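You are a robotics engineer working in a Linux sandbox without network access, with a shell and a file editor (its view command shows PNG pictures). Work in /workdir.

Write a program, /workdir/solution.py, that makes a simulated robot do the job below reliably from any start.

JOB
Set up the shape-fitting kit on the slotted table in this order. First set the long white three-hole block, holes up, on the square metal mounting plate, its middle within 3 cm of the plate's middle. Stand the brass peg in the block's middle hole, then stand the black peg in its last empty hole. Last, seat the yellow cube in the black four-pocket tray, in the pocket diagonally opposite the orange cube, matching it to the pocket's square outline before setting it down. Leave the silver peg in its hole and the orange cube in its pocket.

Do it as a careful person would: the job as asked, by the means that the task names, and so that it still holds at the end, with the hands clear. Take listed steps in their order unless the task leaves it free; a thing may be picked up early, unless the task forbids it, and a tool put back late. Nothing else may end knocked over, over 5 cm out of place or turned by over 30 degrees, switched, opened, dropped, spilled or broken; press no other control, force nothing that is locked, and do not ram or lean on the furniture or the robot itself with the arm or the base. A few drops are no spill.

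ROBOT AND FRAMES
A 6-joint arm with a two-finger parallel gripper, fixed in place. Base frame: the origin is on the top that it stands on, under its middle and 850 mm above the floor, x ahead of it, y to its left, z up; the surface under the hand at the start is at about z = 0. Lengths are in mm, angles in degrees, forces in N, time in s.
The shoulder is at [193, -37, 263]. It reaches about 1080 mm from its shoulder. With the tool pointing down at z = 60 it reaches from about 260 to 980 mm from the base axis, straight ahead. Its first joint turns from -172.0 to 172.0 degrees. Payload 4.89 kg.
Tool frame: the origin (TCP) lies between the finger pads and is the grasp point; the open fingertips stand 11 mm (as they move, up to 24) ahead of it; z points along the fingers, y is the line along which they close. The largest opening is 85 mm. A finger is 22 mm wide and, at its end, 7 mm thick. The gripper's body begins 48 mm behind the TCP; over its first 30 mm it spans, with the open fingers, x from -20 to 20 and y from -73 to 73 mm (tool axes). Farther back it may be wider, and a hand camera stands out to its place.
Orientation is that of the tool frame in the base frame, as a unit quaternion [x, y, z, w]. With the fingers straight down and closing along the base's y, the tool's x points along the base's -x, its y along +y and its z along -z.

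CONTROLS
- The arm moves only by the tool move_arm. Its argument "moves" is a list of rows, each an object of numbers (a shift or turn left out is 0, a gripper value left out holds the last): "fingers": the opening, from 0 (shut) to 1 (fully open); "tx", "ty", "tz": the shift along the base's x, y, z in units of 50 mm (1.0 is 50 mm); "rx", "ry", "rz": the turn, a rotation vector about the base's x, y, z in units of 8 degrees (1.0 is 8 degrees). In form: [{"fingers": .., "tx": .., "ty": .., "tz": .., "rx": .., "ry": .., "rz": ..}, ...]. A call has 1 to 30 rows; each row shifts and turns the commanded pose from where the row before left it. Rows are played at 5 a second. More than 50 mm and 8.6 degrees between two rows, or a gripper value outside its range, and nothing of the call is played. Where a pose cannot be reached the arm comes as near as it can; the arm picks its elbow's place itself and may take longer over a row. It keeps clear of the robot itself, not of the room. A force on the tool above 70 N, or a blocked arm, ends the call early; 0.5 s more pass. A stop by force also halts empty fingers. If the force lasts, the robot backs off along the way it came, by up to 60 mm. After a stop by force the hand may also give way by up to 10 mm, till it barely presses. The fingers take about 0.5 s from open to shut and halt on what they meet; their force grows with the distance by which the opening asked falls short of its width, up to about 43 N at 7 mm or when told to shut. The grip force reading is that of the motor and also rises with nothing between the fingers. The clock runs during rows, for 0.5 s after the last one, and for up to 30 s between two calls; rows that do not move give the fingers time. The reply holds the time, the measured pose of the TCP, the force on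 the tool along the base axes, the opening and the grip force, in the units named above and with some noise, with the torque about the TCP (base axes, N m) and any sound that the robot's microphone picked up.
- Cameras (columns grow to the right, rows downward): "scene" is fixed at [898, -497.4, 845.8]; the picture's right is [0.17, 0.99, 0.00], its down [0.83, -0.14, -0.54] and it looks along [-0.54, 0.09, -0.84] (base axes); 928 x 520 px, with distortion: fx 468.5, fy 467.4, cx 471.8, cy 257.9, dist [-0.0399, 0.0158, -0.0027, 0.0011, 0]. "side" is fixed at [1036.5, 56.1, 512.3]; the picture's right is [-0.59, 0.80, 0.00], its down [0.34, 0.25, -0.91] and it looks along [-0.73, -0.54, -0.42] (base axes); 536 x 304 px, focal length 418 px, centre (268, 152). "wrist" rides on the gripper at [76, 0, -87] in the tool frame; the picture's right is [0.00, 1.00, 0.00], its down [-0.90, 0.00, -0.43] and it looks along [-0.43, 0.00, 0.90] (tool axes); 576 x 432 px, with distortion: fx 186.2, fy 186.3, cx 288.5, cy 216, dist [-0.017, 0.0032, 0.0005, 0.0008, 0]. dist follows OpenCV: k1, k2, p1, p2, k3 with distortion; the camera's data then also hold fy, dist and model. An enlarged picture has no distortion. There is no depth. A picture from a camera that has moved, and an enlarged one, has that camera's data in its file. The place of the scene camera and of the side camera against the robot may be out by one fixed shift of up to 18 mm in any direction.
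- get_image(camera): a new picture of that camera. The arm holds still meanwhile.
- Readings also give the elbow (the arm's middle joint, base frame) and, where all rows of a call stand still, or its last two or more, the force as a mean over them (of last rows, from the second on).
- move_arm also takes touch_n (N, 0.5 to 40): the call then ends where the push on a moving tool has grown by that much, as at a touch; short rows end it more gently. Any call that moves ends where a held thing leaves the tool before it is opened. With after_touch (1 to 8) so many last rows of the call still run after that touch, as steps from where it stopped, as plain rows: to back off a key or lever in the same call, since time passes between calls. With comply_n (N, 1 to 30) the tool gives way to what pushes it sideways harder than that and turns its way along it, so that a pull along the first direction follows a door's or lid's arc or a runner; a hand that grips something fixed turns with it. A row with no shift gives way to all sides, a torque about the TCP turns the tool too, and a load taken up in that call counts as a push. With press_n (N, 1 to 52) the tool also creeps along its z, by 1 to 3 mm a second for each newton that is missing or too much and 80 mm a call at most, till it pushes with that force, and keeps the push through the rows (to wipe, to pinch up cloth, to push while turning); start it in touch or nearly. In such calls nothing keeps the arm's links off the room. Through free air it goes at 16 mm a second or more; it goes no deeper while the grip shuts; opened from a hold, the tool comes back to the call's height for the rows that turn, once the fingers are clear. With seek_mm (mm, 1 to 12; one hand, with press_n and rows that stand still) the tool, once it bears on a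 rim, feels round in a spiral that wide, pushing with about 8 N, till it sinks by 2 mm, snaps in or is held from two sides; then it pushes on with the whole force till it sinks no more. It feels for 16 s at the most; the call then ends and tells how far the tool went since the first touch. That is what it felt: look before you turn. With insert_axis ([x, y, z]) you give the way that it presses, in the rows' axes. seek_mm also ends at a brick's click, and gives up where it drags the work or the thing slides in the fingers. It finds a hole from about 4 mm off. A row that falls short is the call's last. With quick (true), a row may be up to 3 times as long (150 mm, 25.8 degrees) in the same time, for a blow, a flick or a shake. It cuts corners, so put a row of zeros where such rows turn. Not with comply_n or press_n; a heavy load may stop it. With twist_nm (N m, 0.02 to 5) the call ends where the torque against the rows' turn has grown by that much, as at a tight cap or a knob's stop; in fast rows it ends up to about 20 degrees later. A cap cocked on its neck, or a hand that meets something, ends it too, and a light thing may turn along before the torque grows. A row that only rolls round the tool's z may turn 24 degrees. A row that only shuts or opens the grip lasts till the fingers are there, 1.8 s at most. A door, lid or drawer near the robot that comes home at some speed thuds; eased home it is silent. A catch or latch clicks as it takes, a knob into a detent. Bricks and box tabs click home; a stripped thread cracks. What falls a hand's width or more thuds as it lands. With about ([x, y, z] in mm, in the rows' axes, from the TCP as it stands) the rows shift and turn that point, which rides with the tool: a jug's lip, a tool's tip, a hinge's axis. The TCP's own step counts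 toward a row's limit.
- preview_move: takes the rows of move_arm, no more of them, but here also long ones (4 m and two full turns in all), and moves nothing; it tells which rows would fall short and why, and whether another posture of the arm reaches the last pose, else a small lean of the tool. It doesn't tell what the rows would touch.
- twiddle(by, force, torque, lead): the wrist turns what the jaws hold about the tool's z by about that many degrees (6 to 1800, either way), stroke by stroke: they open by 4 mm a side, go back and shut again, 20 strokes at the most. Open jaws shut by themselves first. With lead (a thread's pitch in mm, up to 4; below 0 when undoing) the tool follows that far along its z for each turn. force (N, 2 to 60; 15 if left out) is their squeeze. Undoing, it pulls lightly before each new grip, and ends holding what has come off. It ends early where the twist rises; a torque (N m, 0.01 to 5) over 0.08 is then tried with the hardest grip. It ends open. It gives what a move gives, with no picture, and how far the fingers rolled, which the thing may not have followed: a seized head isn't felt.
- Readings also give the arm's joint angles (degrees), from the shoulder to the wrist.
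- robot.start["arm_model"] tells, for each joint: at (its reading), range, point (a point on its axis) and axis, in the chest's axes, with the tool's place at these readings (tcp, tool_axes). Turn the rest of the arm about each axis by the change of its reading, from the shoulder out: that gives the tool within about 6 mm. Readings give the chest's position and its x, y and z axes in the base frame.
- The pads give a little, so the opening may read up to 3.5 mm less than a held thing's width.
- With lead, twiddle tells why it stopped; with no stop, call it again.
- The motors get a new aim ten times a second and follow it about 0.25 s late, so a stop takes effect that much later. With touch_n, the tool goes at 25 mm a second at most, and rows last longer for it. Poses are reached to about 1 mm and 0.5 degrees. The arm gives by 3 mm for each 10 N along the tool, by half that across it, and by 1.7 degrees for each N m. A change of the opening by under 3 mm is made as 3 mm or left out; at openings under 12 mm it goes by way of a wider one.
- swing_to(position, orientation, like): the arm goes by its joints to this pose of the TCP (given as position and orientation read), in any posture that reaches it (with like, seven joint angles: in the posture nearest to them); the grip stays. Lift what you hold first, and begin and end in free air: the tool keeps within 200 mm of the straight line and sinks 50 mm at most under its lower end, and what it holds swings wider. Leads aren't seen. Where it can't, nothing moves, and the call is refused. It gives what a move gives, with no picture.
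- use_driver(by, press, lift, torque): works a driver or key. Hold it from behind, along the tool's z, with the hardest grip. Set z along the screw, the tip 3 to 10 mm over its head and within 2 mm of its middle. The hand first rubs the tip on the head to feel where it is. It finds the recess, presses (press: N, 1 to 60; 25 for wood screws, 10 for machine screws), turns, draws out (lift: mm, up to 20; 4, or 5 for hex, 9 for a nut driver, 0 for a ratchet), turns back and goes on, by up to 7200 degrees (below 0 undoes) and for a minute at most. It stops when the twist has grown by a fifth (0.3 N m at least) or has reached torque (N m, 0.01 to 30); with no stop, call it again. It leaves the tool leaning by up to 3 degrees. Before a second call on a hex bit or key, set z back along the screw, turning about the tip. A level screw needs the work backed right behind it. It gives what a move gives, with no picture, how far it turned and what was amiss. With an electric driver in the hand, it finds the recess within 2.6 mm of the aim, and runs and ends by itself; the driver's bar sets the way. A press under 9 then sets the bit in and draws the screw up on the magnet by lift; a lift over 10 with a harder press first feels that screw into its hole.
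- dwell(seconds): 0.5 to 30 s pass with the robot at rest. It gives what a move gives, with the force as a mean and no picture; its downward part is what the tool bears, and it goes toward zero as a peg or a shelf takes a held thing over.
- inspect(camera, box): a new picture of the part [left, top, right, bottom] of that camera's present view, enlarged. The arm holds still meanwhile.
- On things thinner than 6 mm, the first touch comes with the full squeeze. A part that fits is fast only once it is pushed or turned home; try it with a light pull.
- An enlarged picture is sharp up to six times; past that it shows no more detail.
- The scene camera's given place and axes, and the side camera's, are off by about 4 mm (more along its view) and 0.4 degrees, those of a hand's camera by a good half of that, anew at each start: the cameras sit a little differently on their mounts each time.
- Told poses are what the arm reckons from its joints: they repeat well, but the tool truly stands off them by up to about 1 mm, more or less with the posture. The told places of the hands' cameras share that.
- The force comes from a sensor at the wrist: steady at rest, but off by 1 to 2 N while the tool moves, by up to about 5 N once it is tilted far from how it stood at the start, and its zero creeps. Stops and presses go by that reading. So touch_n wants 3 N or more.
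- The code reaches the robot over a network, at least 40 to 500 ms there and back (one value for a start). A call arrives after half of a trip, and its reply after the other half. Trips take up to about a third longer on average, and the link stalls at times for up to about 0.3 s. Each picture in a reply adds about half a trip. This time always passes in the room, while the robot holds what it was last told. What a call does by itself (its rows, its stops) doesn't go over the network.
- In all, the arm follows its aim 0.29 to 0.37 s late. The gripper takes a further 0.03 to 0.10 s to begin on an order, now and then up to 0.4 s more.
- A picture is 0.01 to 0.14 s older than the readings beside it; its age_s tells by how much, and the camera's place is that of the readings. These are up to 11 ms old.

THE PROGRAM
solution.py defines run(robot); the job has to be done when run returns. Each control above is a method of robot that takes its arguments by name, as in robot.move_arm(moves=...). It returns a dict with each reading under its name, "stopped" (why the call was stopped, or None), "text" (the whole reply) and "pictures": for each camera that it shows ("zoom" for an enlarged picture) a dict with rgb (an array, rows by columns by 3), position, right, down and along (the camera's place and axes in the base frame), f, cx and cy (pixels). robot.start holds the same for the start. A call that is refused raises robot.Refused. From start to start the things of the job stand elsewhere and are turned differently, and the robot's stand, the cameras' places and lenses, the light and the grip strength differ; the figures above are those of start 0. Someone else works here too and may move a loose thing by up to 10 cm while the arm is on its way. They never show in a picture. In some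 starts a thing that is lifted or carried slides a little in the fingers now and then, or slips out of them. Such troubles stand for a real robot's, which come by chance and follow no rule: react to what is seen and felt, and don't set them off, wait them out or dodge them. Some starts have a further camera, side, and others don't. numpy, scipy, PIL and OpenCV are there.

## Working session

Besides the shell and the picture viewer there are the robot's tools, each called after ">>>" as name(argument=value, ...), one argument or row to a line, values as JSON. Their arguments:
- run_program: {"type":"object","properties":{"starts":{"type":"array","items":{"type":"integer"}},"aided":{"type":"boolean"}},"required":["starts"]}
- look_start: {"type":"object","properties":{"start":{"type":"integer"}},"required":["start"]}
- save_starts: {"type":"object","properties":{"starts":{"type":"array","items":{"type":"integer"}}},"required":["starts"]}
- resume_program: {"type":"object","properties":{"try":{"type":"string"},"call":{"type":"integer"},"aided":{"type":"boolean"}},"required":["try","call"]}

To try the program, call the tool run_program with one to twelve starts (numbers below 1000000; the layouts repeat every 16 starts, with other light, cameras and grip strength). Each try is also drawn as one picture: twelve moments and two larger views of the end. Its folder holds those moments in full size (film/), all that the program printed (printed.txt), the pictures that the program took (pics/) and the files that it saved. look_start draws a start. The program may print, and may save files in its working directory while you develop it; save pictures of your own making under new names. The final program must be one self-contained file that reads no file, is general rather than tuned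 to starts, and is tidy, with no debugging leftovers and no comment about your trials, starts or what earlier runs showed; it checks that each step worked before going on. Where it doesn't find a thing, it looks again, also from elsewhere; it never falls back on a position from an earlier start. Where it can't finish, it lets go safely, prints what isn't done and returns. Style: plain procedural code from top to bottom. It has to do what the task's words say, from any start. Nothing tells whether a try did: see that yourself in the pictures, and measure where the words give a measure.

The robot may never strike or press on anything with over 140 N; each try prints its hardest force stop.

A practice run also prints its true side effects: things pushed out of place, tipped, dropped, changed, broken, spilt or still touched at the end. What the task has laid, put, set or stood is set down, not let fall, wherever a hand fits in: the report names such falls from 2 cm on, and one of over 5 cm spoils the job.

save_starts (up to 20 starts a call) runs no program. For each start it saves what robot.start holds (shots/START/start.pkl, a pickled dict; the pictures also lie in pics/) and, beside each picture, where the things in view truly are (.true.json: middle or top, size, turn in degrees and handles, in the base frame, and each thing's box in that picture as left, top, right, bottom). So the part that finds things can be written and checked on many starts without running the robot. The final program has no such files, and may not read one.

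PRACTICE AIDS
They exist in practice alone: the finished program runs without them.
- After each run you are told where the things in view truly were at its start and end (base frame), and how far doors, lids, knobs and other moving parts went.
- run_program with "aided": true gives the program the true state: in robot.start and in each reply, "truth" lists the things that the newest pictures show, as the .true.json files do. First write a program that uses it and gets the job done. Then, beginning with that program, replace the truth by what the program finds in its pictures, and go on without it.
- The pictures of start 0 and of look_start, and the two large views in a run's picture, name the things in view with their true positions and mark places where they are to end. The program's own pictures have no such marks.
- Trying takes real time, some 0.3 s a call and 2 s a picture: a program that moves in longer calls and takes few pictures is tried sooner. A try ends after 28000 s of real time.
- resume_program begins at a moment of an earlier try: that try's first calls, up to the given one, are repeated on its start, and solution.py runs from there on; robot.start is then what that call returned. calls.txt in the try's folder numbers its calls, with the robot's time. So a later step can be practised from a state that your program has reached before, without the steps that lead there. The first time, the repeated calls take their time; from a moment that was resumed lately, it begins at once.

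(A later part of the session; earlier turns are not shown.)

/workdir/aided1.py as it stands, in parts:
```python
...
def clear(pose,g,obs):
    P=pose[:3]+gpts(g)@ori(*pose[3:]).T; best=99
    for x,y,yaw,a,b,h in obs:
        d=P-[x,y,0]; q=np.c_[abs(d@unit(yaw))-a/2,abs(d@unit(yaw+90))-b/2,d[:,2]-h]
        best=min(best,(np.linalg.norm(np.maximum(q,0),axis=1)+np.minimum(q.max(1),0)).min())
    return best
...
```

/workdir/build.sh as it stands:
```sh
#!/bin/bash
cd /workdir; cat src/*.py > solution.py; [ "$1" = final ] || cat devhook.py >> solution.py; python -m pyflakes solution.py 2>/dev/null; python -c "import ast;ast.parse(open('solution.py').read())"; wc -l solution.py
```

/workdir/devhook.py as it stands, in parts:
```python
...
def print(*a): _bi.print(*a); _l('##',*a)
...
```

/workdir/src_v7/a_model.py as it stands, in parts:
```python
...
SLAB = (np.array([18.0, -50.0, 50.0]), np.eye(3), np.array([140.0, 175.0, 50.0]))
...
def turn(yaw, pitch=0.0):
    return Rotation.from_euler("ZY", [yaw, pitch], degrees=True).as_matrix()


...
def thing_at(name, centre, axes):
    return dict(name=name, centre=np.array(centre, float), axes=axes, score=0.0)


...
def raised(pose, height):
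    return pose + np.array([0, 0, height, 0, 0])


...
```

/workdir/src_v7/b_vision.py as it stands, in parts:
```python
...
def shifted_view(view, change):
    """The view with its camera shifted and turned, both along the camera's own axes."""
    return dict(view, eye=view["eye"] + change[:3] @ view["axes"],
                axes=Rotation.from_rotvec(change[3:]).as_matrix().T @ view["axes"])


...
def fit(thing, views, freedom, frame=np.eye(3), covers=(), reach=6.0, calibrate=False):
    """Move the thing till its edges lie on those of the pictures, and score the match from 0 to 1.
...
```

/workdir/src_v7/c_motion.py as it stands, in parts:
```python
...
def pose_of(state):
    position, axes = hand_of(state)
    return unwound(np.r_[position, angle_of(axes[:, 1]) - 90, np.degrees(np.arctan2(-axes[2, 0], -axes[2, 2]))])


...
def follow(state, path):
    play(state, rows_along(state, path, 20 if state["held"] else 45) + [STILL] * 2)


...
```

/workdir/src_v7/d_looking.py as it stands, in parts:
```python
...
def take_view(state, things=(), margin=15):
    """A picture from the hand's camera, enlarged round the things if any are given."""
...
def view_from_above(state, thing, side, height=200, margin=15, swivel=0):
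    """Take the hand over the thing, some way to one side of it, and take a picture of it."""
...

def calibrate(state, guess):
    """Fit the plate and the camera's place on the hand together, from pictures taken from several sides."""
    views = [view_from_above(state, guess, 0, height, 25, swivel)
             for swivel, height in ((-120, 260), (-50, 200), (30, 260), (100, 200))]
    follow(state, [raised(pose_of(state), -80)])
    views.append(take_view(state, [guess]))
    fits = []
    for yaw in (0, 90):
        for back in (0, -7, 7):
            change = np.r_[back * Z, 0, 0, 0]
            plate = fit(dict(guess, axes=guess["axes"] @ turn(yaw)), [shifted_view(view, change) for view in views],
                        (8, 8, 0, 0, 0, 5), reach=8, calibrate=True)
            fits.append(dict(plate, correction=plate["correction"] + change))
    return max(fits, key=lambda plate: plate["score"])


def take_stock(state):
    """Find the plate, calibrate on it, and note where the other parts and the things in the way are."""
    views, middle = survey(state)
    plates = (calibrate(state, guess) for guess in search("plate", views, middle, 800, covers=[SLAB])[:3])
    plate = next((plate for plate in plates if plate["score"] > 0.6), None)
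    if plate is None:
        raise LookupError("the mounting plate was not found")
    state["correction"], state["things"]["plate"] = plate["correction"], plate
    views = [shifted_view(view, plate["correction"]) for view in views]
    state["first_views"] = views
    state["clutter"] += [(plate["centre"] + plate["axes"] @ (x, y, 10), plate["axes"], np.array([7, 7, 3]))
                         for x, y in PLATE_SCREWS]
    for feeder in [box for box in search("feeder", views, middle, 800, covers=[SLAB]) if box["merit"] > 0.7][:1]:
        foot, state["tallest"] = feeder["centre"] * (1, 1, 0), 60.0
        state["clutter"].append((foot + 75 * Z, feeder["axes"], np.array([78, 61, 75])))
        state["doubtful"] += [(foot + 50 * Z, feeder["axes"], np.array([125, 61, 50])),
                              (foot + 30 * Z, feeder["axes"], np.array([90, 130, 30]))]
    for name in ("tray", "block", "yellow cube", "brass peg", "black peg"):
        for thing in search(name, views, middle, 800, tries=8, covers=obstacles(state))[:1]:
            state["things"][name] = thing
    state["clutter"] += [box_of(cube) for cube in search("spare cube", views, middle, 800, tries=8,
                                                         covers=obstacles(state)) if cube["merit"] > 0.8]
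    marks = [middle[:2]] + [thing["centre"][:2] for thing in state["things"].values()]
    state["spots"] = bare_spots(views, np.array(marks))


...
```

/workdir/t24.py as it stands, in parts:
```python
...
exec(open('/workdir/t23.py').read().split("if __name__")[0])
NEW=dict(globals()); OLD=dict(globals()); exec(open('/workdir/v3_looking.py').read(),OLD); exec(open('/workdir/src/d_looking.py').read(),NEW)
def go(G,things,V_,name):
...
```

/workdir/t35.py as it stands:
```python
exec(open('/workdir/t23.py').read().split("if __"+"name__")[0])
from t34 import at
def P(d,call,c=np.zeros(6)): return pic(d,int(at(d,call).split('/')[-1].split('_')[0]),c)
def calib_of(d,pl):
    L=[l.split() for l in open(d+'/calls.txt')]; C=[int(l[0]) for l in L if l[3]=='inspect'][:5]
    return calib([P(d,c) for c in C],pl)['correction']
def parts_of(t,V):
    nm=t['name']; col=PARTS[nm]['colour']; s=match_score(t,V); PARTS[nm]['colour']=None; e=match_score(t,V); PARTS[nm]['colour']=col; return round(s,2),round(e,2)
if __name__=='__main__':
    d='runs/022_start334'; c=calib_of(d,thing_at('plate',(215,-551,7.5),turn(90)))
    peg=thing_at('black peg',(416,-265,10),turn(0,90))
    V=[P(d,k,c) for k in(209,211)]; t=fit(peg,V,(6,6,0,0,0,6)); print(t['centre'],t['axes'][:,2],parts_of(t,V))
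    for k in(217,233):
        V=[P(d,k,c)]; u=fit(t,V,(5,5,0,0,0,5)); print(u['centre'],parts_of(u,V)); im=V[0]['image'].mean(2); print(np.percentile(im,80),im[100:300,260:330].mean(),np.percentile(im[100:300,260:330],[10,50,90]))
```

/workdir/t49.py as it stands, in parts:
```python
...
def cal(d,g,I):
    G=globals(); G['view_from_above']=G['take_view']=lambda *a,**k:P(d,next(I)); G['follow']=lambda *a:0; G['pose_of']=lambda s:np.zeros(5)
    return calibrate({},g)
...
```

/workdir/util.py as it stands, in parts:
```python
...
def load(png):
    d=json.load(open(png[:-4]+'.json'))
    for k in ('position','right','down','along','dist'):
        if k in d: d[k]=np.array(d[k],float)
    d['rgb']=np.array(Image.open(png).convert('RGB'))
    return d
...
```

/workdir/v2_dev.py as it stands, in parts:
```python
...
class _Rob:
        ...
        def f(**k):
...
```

```bash
cd /workdir; cat > t52.py <<'E'
exec(open('/workdir/t49.py').read().split("if __"+"name__")[0])
import time
R=pickle.load(open(sys.argv[1],'rb'))
def show(p): return '%s s%.2f %s'%(p['centre'][:2],p['score'],p['correction'][:3])
def go(g,V,back):
    ch=np.r_[back*Z,0,0,0]; p=fit(g,[shifted_view(v,ch) for v in V],(8,8,0,0,0,5),reach=8,calibrate=True); return dict(p,correction=p['correction']+ch)
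S=lambda p:p['score']
for d,g,I in R:
    V=[P(d,k) for k in I]
    A=max((go(dict(g,axes=g['axes']@turn(y)),V,b) for y in(0,90) for b in(0,-7,7)),key=S); t=time.process_time()
    F=[go(dict(g,centre=g['centre']+g['axes']@(x,y,0),axes=g['axes']@turn(yaw)),V,0) for yaw in(0,90) for x in(0,-6,6) for y in(0,-6,6)]
    B=max(F,key=S); C=max([B]+[go(B,V,b) for b in(0,-7,7)],key=S)
    print(d[-3:],'A',show(A),'| B %.2f n%d'%(B['score'],sum(f['score']>B['score']-.06 for f in F)),'| C',show(C),'t%.1f'%(time.process_time()-t),flush=True)
E
python3 t52.py cal_a.pkl > o0.txt 2>&1 & python3 t52.py cal_b.pkl > o1.txt 2>&1; wait; cat o0.txt o1.txt
```

```text
715 A [ 215.8 -552.6] s0.81 [-1.4 -2.2 -2.7] | B 0.81 n5 | C [ 215.8 -552.6] s0.81 [-1.4 -2.2 -2.7] t2.1
716 A [ 348.  -215.6] s0.90 [-0.3 -1.4 -5.8] | B 0.92 n5 | C [ 348.1 -215.5] s0.92 [-0.  -1.1 -6.3] t2.1
717 A [ 214.8 -502. ] s0.75 [-0.1 -0.3  0.6] | B 0.75 n8 | C [ 214.8 -502. ] s0.75 [-0.  -0.4  0.5] t2.0
718 A [ 215.1 -551.2] s0.84 [-0.4  0.2 -1.9] | B 0.84 n6 | C [ 215.1 -551.2] s0.84 [-0.4  0.2 -1.9] t2.0
719 A [ 215.3 -551.1] s0.78 [-1.7 -2.4  0.3] | B 0.78 n5 | C [ 215.3 -551.1] s0.78 [-1.7 -2.4  0.3] t2.3
720 A [ 215.4 -552.3] s0.85 [-1.6 -0.7  3.4] | B 0.85 n6 | C [ 215.4 -552.3] s0.85 [-1.6 -0.7  3.4] t2.3
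721 A [ 214.9 -552. ] s0.69 [-1.1  1.2  0.8] | B 0.69 n7 | C [ 214.9 -552. ] s0.69 [-1.1  1.2  0.9] t2.0
722 A [ 248.5 -214.1] s0.86 [-1.2  1.5 -5. ] | B 0.86 n5 | C [ 248.4 -214.1] s0.86 [-1.1  1.5 -5. ] t2.1
723 A [ 542.1 -237.9] s0.87 [ 0.3  0.2 -1.9] | B 0.87 n8 | C [ 542.1 -237.9] s0.87 [ 0.3  0.2 -1.9] t2.1
724 A [ 349.4 -214.3] s0.92 [ 0.5 -0.4  3. ] | B 0.92 n6 | C [ 349.4 -214.2] s0.92 [ 0.5 -0.4  3. ] t2.0
725 A [ 219.8 -553. ] s0.44 [-10.1  -2.   -3.1] | B 0.88 n3 | C [ 215.7 -552.2] s0.88 [-2.  -4.3 -4.3] t1.9
725 A [ 217.3 -552.8] s0.57 [-6.1 -3.1 -4.3] | B 0.89 n3 | C [ 215.6 -552.4] s0.89 [-2.7 -4.  -4.2] t2.0
725 A [ 215.9 -552.2] s0.87 [-2.  -3.7 -4.1] | B 0.89 n3 | C [ 215.7 -552.2] s0.89 [-1.6 -4.  -4.2] t1.9
726 A [ 249.  -216.1] s0.85 [-1.   1.2 -5.7] | B 0.85 n6 | C [ 249.  -216.1] s0.85 [-1.   1.2 -5.7] t1.9
523 A [ 214.5 -550.7] s0.83 [-0.8  1.8  1.3] | B 0.83 n8 | C [ 214.5 -550.7] s0.83 [-0.8  1.8  1.3] t1.9
524 A [ 349.  -214.5] s0.89 [ 0.1 -0.   1.7] | B 0.89 n8 | C [ 349.  -214.5] s0.89 [ 0.2 -0.   1.8] t2.0
525 A [ 215.5 -501.3] s0.87 [ 0.3  0.1 -2.3] | B 0.87 n7 | C [ 215.5 -501.3] s0.87 [ 0.3  0.1 -2.3] t2.0
527 A [ 216.3 -552.1] s0.84 [ 0.4 -3.4  2.9] | B 0.84 n6 | C [ 216.3 -552.1] s0.84 [ 0.4 -3.4  2.9] t2.0
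529 A [ 214.3 -551.1] s0.87 [ 2.3 -1.2  1.3] | B 0.87 n6 | C [ 214.3 -551.1] s0.87 [ 2.3 -1.2  1.3] t2.0
531 A [ 541.1 -237. ] s0.80 [-0.5 -1.3  1. ] | B 0.80 n6 | C [ 541.1 -237. ] s0.80 [-0.5 -1.3  1. ] t2.0
532 A [ 347.7 -214.2] s0.90 [-1.6  0.4  0.9] | B 0.90 n7 | C [ 347.7 -214.2] s0.90 [-1.6  0.4  0.8] t2.1
542 A [ 213.6 -551.9] s0.86 [ 0.8 -4.8 -1.9] | B 0.86 n3 | C [ 213.6 -551.9] s0.86 [ 0.8 -4.8 -1.9] t2.2
545 A [ 215.2 -551.5] s0.70 [-1.2 -0.8 -0.2] | B 0.70 n5 | C [ 215.2 -551.5] s0.70 [-1.2 -0.8 -0.2] t2.1
547 A [ 541.3 -237.8] s0.85 [ 1.7 -1.3 -4.2] | B 0.84 n8 | C [ 541.3 -237.8] s0.85 [ 1.7 -1.3 -4.2] t2.1
548 A [ 348.1 -215. ] s0.86 [-2.1  1.4 -4.3] | B 0.86 n4 | C [ 348.1 -215. ] s0.87 [-2.1  1.4 -4.3] t1.9
550 A [ 247.7 -215. ] s0.88 [ 1.1 -2.3  2.4] | B 0.88 n6 | C [ 247.7 -215. ] s0.88 [ 1.1 -2.3  2.4] t1.9
607 A [ 214. -551.] s0.80 [-0.1  0.1 -1.3] | B 0.80 n7 | C [ 214. -551.] s0.80 [-0.   0.1 -1.3] t2.6
608 A [ 215.6 -551.8] s0.88 [-0.6 -0.1  0.9] | B 0.88 n6 | C [ 215.6 -551.8] s0.88 [-0.6 -0.1  0.9] t2.4
609 A [ 213.5 -551.3] s0.84 [-0.   0.4 -5. ] | B 0.84 n4 | C [ 213.5 -551.3] s0.84 [-0.1  0.4 -5. ] t2.0
610 A [ 248.9 -213.7] s0.87 [-3.8 -0.1 -3.8] | B 0.87 n4 | C [ 248.9 -213.7] s0.87 [-3.8 -0.1 -3.8] t2.2
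611 A [ 541.3 -239.1] s0.88 [ 1.1  2.6 -1.7] | B 0.88 n6 | C [ 541.3 -239.1] s0.88 [ 1.1  2.6 -1.7] t2.2
612 A [ 348.1 -214.3] s0.81 [2.4 1.4 1.2] | B 0.81 n6 | C [ 348.1 -214.1] s0.81 [1.7 0.8 0.7] t2.0
613 A [ 215.  -552.1] s0.87 [-0.3  1.7 -0.4] | B 0.87 n9 | C [ 215.  -552.1] s0.87 [-0.3  1.7 -0.4] t2.1
614 A [ 248.9 -214.2] s0.85 [ 0.4 -1.1 -4.6] | B 0.85 n5 | C [ 248.9 -214.2] s0.85 [ 0.4 -1.1 -4.5] t2.1
615 A [ 214.3 -550.9] s0.70 [-2.7 -0.8  0.6] | B 0.70 n5 | C [ 214.3 -550.9] s0.70 [-2.7 -0.8  0.6] t2.1
616 A [ 164.9 -551.9] s0.73 [-1.  -0.8 -5.7] | B 0.74 n4 | C [ 164.9 -551.9] s0.74 [-1.  -0.8 -5.7] t2.0
617 A [ 248.8 -214.3] s0.75 [-0.8 -1.4 -2.5] | B 0.75 n4 | C [ 248.8 -214.2] s0.75 [-0.8 -1.5 -2.6] t2.0
618 A [397.2  94.9] s0.87 [-1.3 -1.5 -3.2] | B 0.87 n5 | C [397.1  95. ] s0.87 [-1.4 -1.5 -3.3] t2.1
512 A [ 213.7 -551.1] s0.87 [ 0.3  1.1 -1.2] | B 0.87 n5 | C [ 213.7 -551.1] s0.87 [ 0.3  1.1 -1.2] t2.0
513 A [ 215.1 -551.7] s0.89 [0.6 3.8 2.2] | B 0.89 n8 | C [ 215.1 -551.7] s0.89 [0.6 3.8 2.2] t2.0
514 A [ 248.1 -214.2] s0.85 [ 0.5  1.6 -1. ] | B 0.85 n6 | C [ 248.1 -214.2] s0.85 [ 0.6  1.6 -1. ] t2.0
515 A [ 541.5 -237.8] s0.85 [-1.5 -0.5 -5.2] | B 0.86 n6 | C [ 541.8 -238.1] s0.86 [-1.7 -0.6 -3.5] t2.0
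516 A [ 347.6 -213.7] s0.89 [-1.3  2.8  2.4] | B 0.89 n8 | C [ 347.6 -213.7] s0.89 [-1.3  2.8  2.4] t2.1
517 A [ 215.8 -549.9] s0.74 [-0.   1.1  1.5] | B 0.75 n7 | C [ 215.8 -549.9] s0.75 [-0.   1.1  1.5] t2.0
518 A [ 248.4 -214.8] s0.86 [-1.5 -0.2 -0.1] | B 0.86 n8 | C [ 248.4 -214.8] s0.86 [-1.5 -0.2 -0.1] t2.1
519 A [ 214.4 -551.3] s0.84 [-0.1 -0.   3.6] | B 0.84 n6 | C [ 214.4 -551.3] s0.85 [0.  0.1 3.5] t2.1
520 A [ 164.9 -550.9] s0.72 [-0.4  0.1 -1.2] | B 0.72 n6 | C [ 164.9 -550.9] s0.72 [-0.4  0.1 -1.2] t2.1
521 A [ 247.8 -215. ] s0.84 [ 2.2 -1.3 -2.8] | B 0.84 n5 | C [ 247.8 -215. ] s0.84 [ 2.1 -1.3 -2.8] t2.0
522 A [399.5  94.9] s0.89 [ 0.9 -0.5 -3.9] | B 0.90 n4 | C [399.5  94.9] s0.90 [ 0.9 -0.6 -3.9] t2.0
526 A [ 215.1 -552. ] s0.85 [ 1.2 -0.8  3.5] | B 0.85 n9 | C [ 215.1 -552. ] s0.85 [ 1.2 -0.8  3.5] t2.0
```

```bash
cd /workdir; python3 - <<'E'
p='src/d_looking.py'; s=open(p).read()
old=s[s.index('def calibrate('):s.index('def take_stock(')]
new='''def fit_plate(guess, views, back=0):
    """Fit the plate and the camera's place on the hand together, beginning with the camera shifted along its view."""
    change = np.r_[back * Z, 0, 0, 0]
    plate = fit(guess, [shifted_view(view, change) for view in views], (8, 8, 0, 0, 0, 5), reach=8, calibrate=True)
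    return dict(plate, correction=plate["correction"] + change)


def calibrate(state, guess):
    """Fit the plate and the camera to pictures from several sides and, if the plate is there, to one from close by."""
    views = [view_from_above(state, guess, 0, height, 25, swivel)
             for swivel, height in ((-120, 260), (-50, 200), (30, 260), (100, 200))]
    guesses = [thing_at("plate", guess["centre"] + guess["axes"] @ (x, y, 0), guess["axes"] @ turn(yaw))
               for yaw in (0, 90) for x in (0, -6, 6) for y in (0, -6, 6)]
    plate = max((fit_plate(guess, views) for guess in guesses), key=lambda found: found["score"])
    if plate["score"] < 0.5:
        return plate
    follow(state, [raised(pose_of(state), -80)])
    views.append(take_view(state, [plate]))
    return max((fit_plate(plate, views, back) for back in (0, -7, 7)), key=lambda found: found["score"])


'''
s=s.replace(old,new).replace('''covers=[SLAB])[:3])''','''covers=[SLAB]))'''); open(p,'w').write(s)
E
cat > t53.py <<'E'
exec(open('/workdir/t49.py').read().split("if __"+"name__")[0])
R=pickle.load(open(sys.argv[1],'rb'))
_fp=fit_plate; LOG=[]
def fit_plate(g,v,b=0):
    r=_fp(g,v,b); LOG.append(r['score']); return r
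for d,g,I in R:
    LOG.clear(); p=cal(d,g,iter(I)); print(d[-3:],'%.2f %.2f'%(max(LOG[:18]),p['score']),p['centre'][:2],p['correction'][:3],end=' | ',flush=True)
if sys.argv[1]=='cal_a.pkl':
    print()
    d='runs/030_start725'
    for c,I in(((520.8,-517.2),(54,56,58,60,62)),((670.8,-335.1),(65,67,69,71,73)),((230.7,-361.5),(144,146,148,150,152)),((226.4,-949.8),(155,157,159,161,163))):
        print('false',round(cal(d,thing_at('plate',(*c,7.5),turn(90)),iter(I))['score'],2))
E
python3 t53.py cal_a.pkl > o0.txt 2>&1 & python3 t53.py cal_b.pkl > o1.txt 2>&1; wait; cat o0.txt o1.txt
```

```text
715 0.78 0.81 [ 215.8 -552.6] [-1.4 -2.2 -2.7] | 716 0.89 0.90 [ 348.  -215.6] [-0.4 -1.4 -5.8] | 717 0.74 0.75 [ 214.8 -502. ] [-0.1 -0.3  0.6] | 718 0.82 0.84 [ 215.1 -551.2] [-0.4  0.2 -1.9] | 719 0.76 0.78 [ 215.3 -551.1] [-1.7 -2.4  0.3] | 720 0.83 0.85 [ 215.4 -552.3] [-1.6 -0.7  3.4] | 721 0.67 0.69 [ 214.9 -552. ] [-1.1  1.2  0.8] | 722 0.87 0.86 [ 248.5 -214.1] [-1.1  1.5 -5. ] | 723 0.85 0.87 [ 542.1 -237.9] [ 0.3  0.2 -1.9] | 724 0.91 0.92 [ 349.4 -214.2] [ 0.5 -0.4  3. ] | 725 0.87 0.88 [ 215.7 -552.2] [-2.  -4.3 -4.3] | 725 0.88 0.89 [ 215.6 -552.3] [-2.7 -4.  -4.2] | 725 0.88 0.89 [ 215.7 -552.2] [-1.6 -4.  -4.2] | 726 0.85 0.85 [ 249.  -216.1] [-1.   1.2 -5.7] | 523 0.82 0.83 [ 214.5 -550.7] [-0.8  1.8  1.3] | 524 0.89 0.89 [ 349.  -214.5] [ 0.1 -0.   1.7] | 525 0.85 0.87 [ 215.5 -501.3] [ 0.3  0.1 -2.3] | 527 0.87 0.84 [ 216.3 -552.1] [ 0.4 -3.4  2.9] | 529 0.88 0.87 [ 214.3 -551.1] [ 2.3 -1.2  1.3] | 531 0.78 0.80 [ 541.1 -237. ] [-0.5 -1.3  1. ] | 532 0.89 0.90 [ 347.7 -214.2] [-1.6  0.4  0.9] | 542 0.84 0.86 [ 213.6 -551.9] [ 0.8 -4.8 -1.9] | 545 0.69 0.70 [ 215.2 -551.5] [-1.2 -0.7 -0.2] | 547 0.83 0.85 [ 541.3 -237.8] [ 1.7 -1.3 -4.2] | 548 0.86 0.86 [ 348.1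 -215. ] [-2.1  1.4 -4.3] | 550 0.88 0.88 [ 247.7 -215. ] [ 1.1 -2.3  2.4] | 
false 0.3
false 0.37
false 0.33
false 0.4
607 0.77 0.80 [ 214. -551.] [-0.1  0.1 -1.3] | 608 0.85 0.88 [ 215.6 -551.8] [-0.6 -0.1  0.9] | 609 0.84 0.84 [ 213.5 -551.3] [-0.1  0.4 -5. ] | 610 0.87 0.87 [ 248.9 -213.7] [-3.8 -0.1 -3.8] | 611 0.85 0.88 [ 541.3 -239.1] [ 1.1  2.6 -1.7] | 612 0.80 0.80 [ 348.1 -214.1] [1.7 0.8 0.7] | 613 0.86 0.87 [ 215.  -552.1] [-0.3  1.7 -0.4] | 614 0.84 0.84 [ 248.9 -214.2] [ 0.4 -1.2 -4.6] | 615 0.66 0.70 [ 214.3 -550.9] [-2.7 -0.8  0.6] | 616 0.71 0.74 [ 164.9 -551.9] [-1.  -0.8 -5.7] | 617 0.72 0.75 [ 248.8 -214.2] [-0.8 -1.5 -2.5] | 618 0.85 0.87 [397.2  94.9] [-1.3 -1.5 -3.2] | 512 0.86 0.87 [ 213.7 -551.1] [ 0.3  1.1 -1.2] | 513 0.87 0.90 [ 215.1 -551.7] [0.6 3.8 2.2] | 514 0.85 0.85 [ 248.1 -214.2] [ 0.5  1.6 -1. ] | 515 0.90 0.85 [ 541.5 -237.8] [-1.5 -0.5 -5.2] | 516 0.89 0.89 [ 347.6 -213.7] [-1.4  2.8  2.4] | 517 0.71 0.74 [ 215.8 -549.9] [-0.1  1.1  1.5] | 518 0.87 0.86 [ 248.4 -214.8] [-1.5 -0.2 -0.1] | 519 0.84 0.84 [ 214.4 -551.3] [0.  0.  3.6] | 520 0.72 0.72 [ 164.9 -550.9] [-0.4  0.1 -1.2] | 521 0.83 0.84 [ 247.8 -215. ] [ 2.1 -1.3 -2.8] | 522 0.88 0.89 [399.5  94.9] [ 1.  -0.5 -4. ] | 526 0.82 0.85 [ 215.1 -552. ] [ 1.2 -0.8  3.5] | 
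```

```bash
cd /workdir; sed -i 's/if plate\["score"\] > 0.6), None)/if plate["score"] > 0.55), None)/' src/d_looking.py; grep -n '0.55), None' src/d_looking.py; awk '$1>80 && $1<215{printf "%s:%s ", $1, substr($4,1,2)}' runs/030_start715/calls.txt; echo; awk '$4=="dwell"' runs/030_start715/calls.txt
```

```text
76:    plate = next((plate for plate in plates if plate["score"] > 0.55), None)
81:mo 82:in 83:mo 84:in 85:pr 86:mo 87:mo 88:mo 89:in 90:mo 91:mo 92:in 93:mo 94:mo 95:in 96:pr 97:mo 98:dw 99:mo 100:mo 101:in 102:mo 103:in 104:mo 105:in 106:mo 107:in 108:mo 109:in 110:mo 111:in 112:mo 113:in 114:mo 115:in 116:mo 117:in 118:mo 119:in 120:pr 121:mo 122:mo 123:mo 124:in 125:mo 126:mo 127:in 128:mo 129:mo 130:in 131:pr 132:mo 133:in 134:mo 135:mo 136:mo 137:mo 138:mo 139:mo 140:in 141:mo 142:in 143:mo 144:in 145:mo 146:in 147:pr 148:mo 149:mo 150:mo 151:in 152:mo 153:mo 154:in 155:mo 156:mo 157:in 158:pr 159:mo 160:dw 161:mo 162:mo 163:mo 164:in 165:mo 166:in 167:mo 168:in 169:mo 170:in 171:pr 172:mo 173:mo 174:mo 175:in 176:mo 177:mo 178:in 179:mo 180:mo 181:dw 182:mo 183:mo 184:in 185:mo 186:in 187:mo 188:in 189:mo 190:in 191:pr 192:mo 193:mo 194:mo 195:in 196:mo 197:mo 198:in 199:mo 200:mo 201:in 202:pr 203:mo 204:in 205:mo 206:mo 207:in 208:mo 209:in 210:mo 211:in 212:mo 213:in 214:mo 
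98 202.3 s dwell
160 314.0 s dwell
181 348.6 s dwell
```

View /workdir/runs/030_start715/film.png

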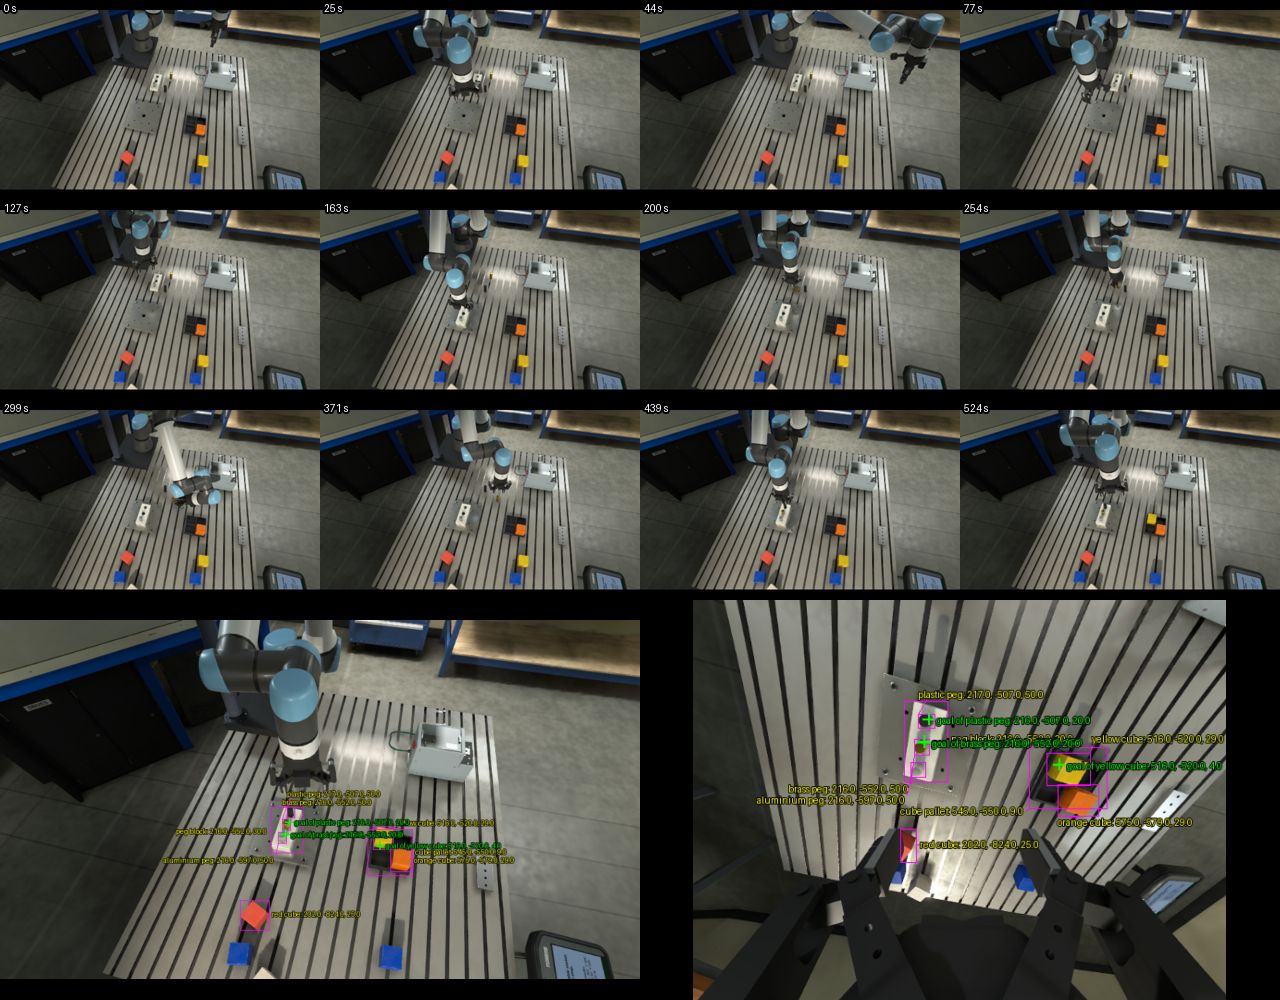

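```bash
cd /workdir; ./build.sh final; awk 'length>120' solution.py | wc -l; cp solution.py cand_v8.py; rm -rf src_v8; cp -r src src_v8; df -h /workdir | tail -1
```

```text
1245 solution.py
0
/dev/vda        252G  8.8G   73G  11% /
```

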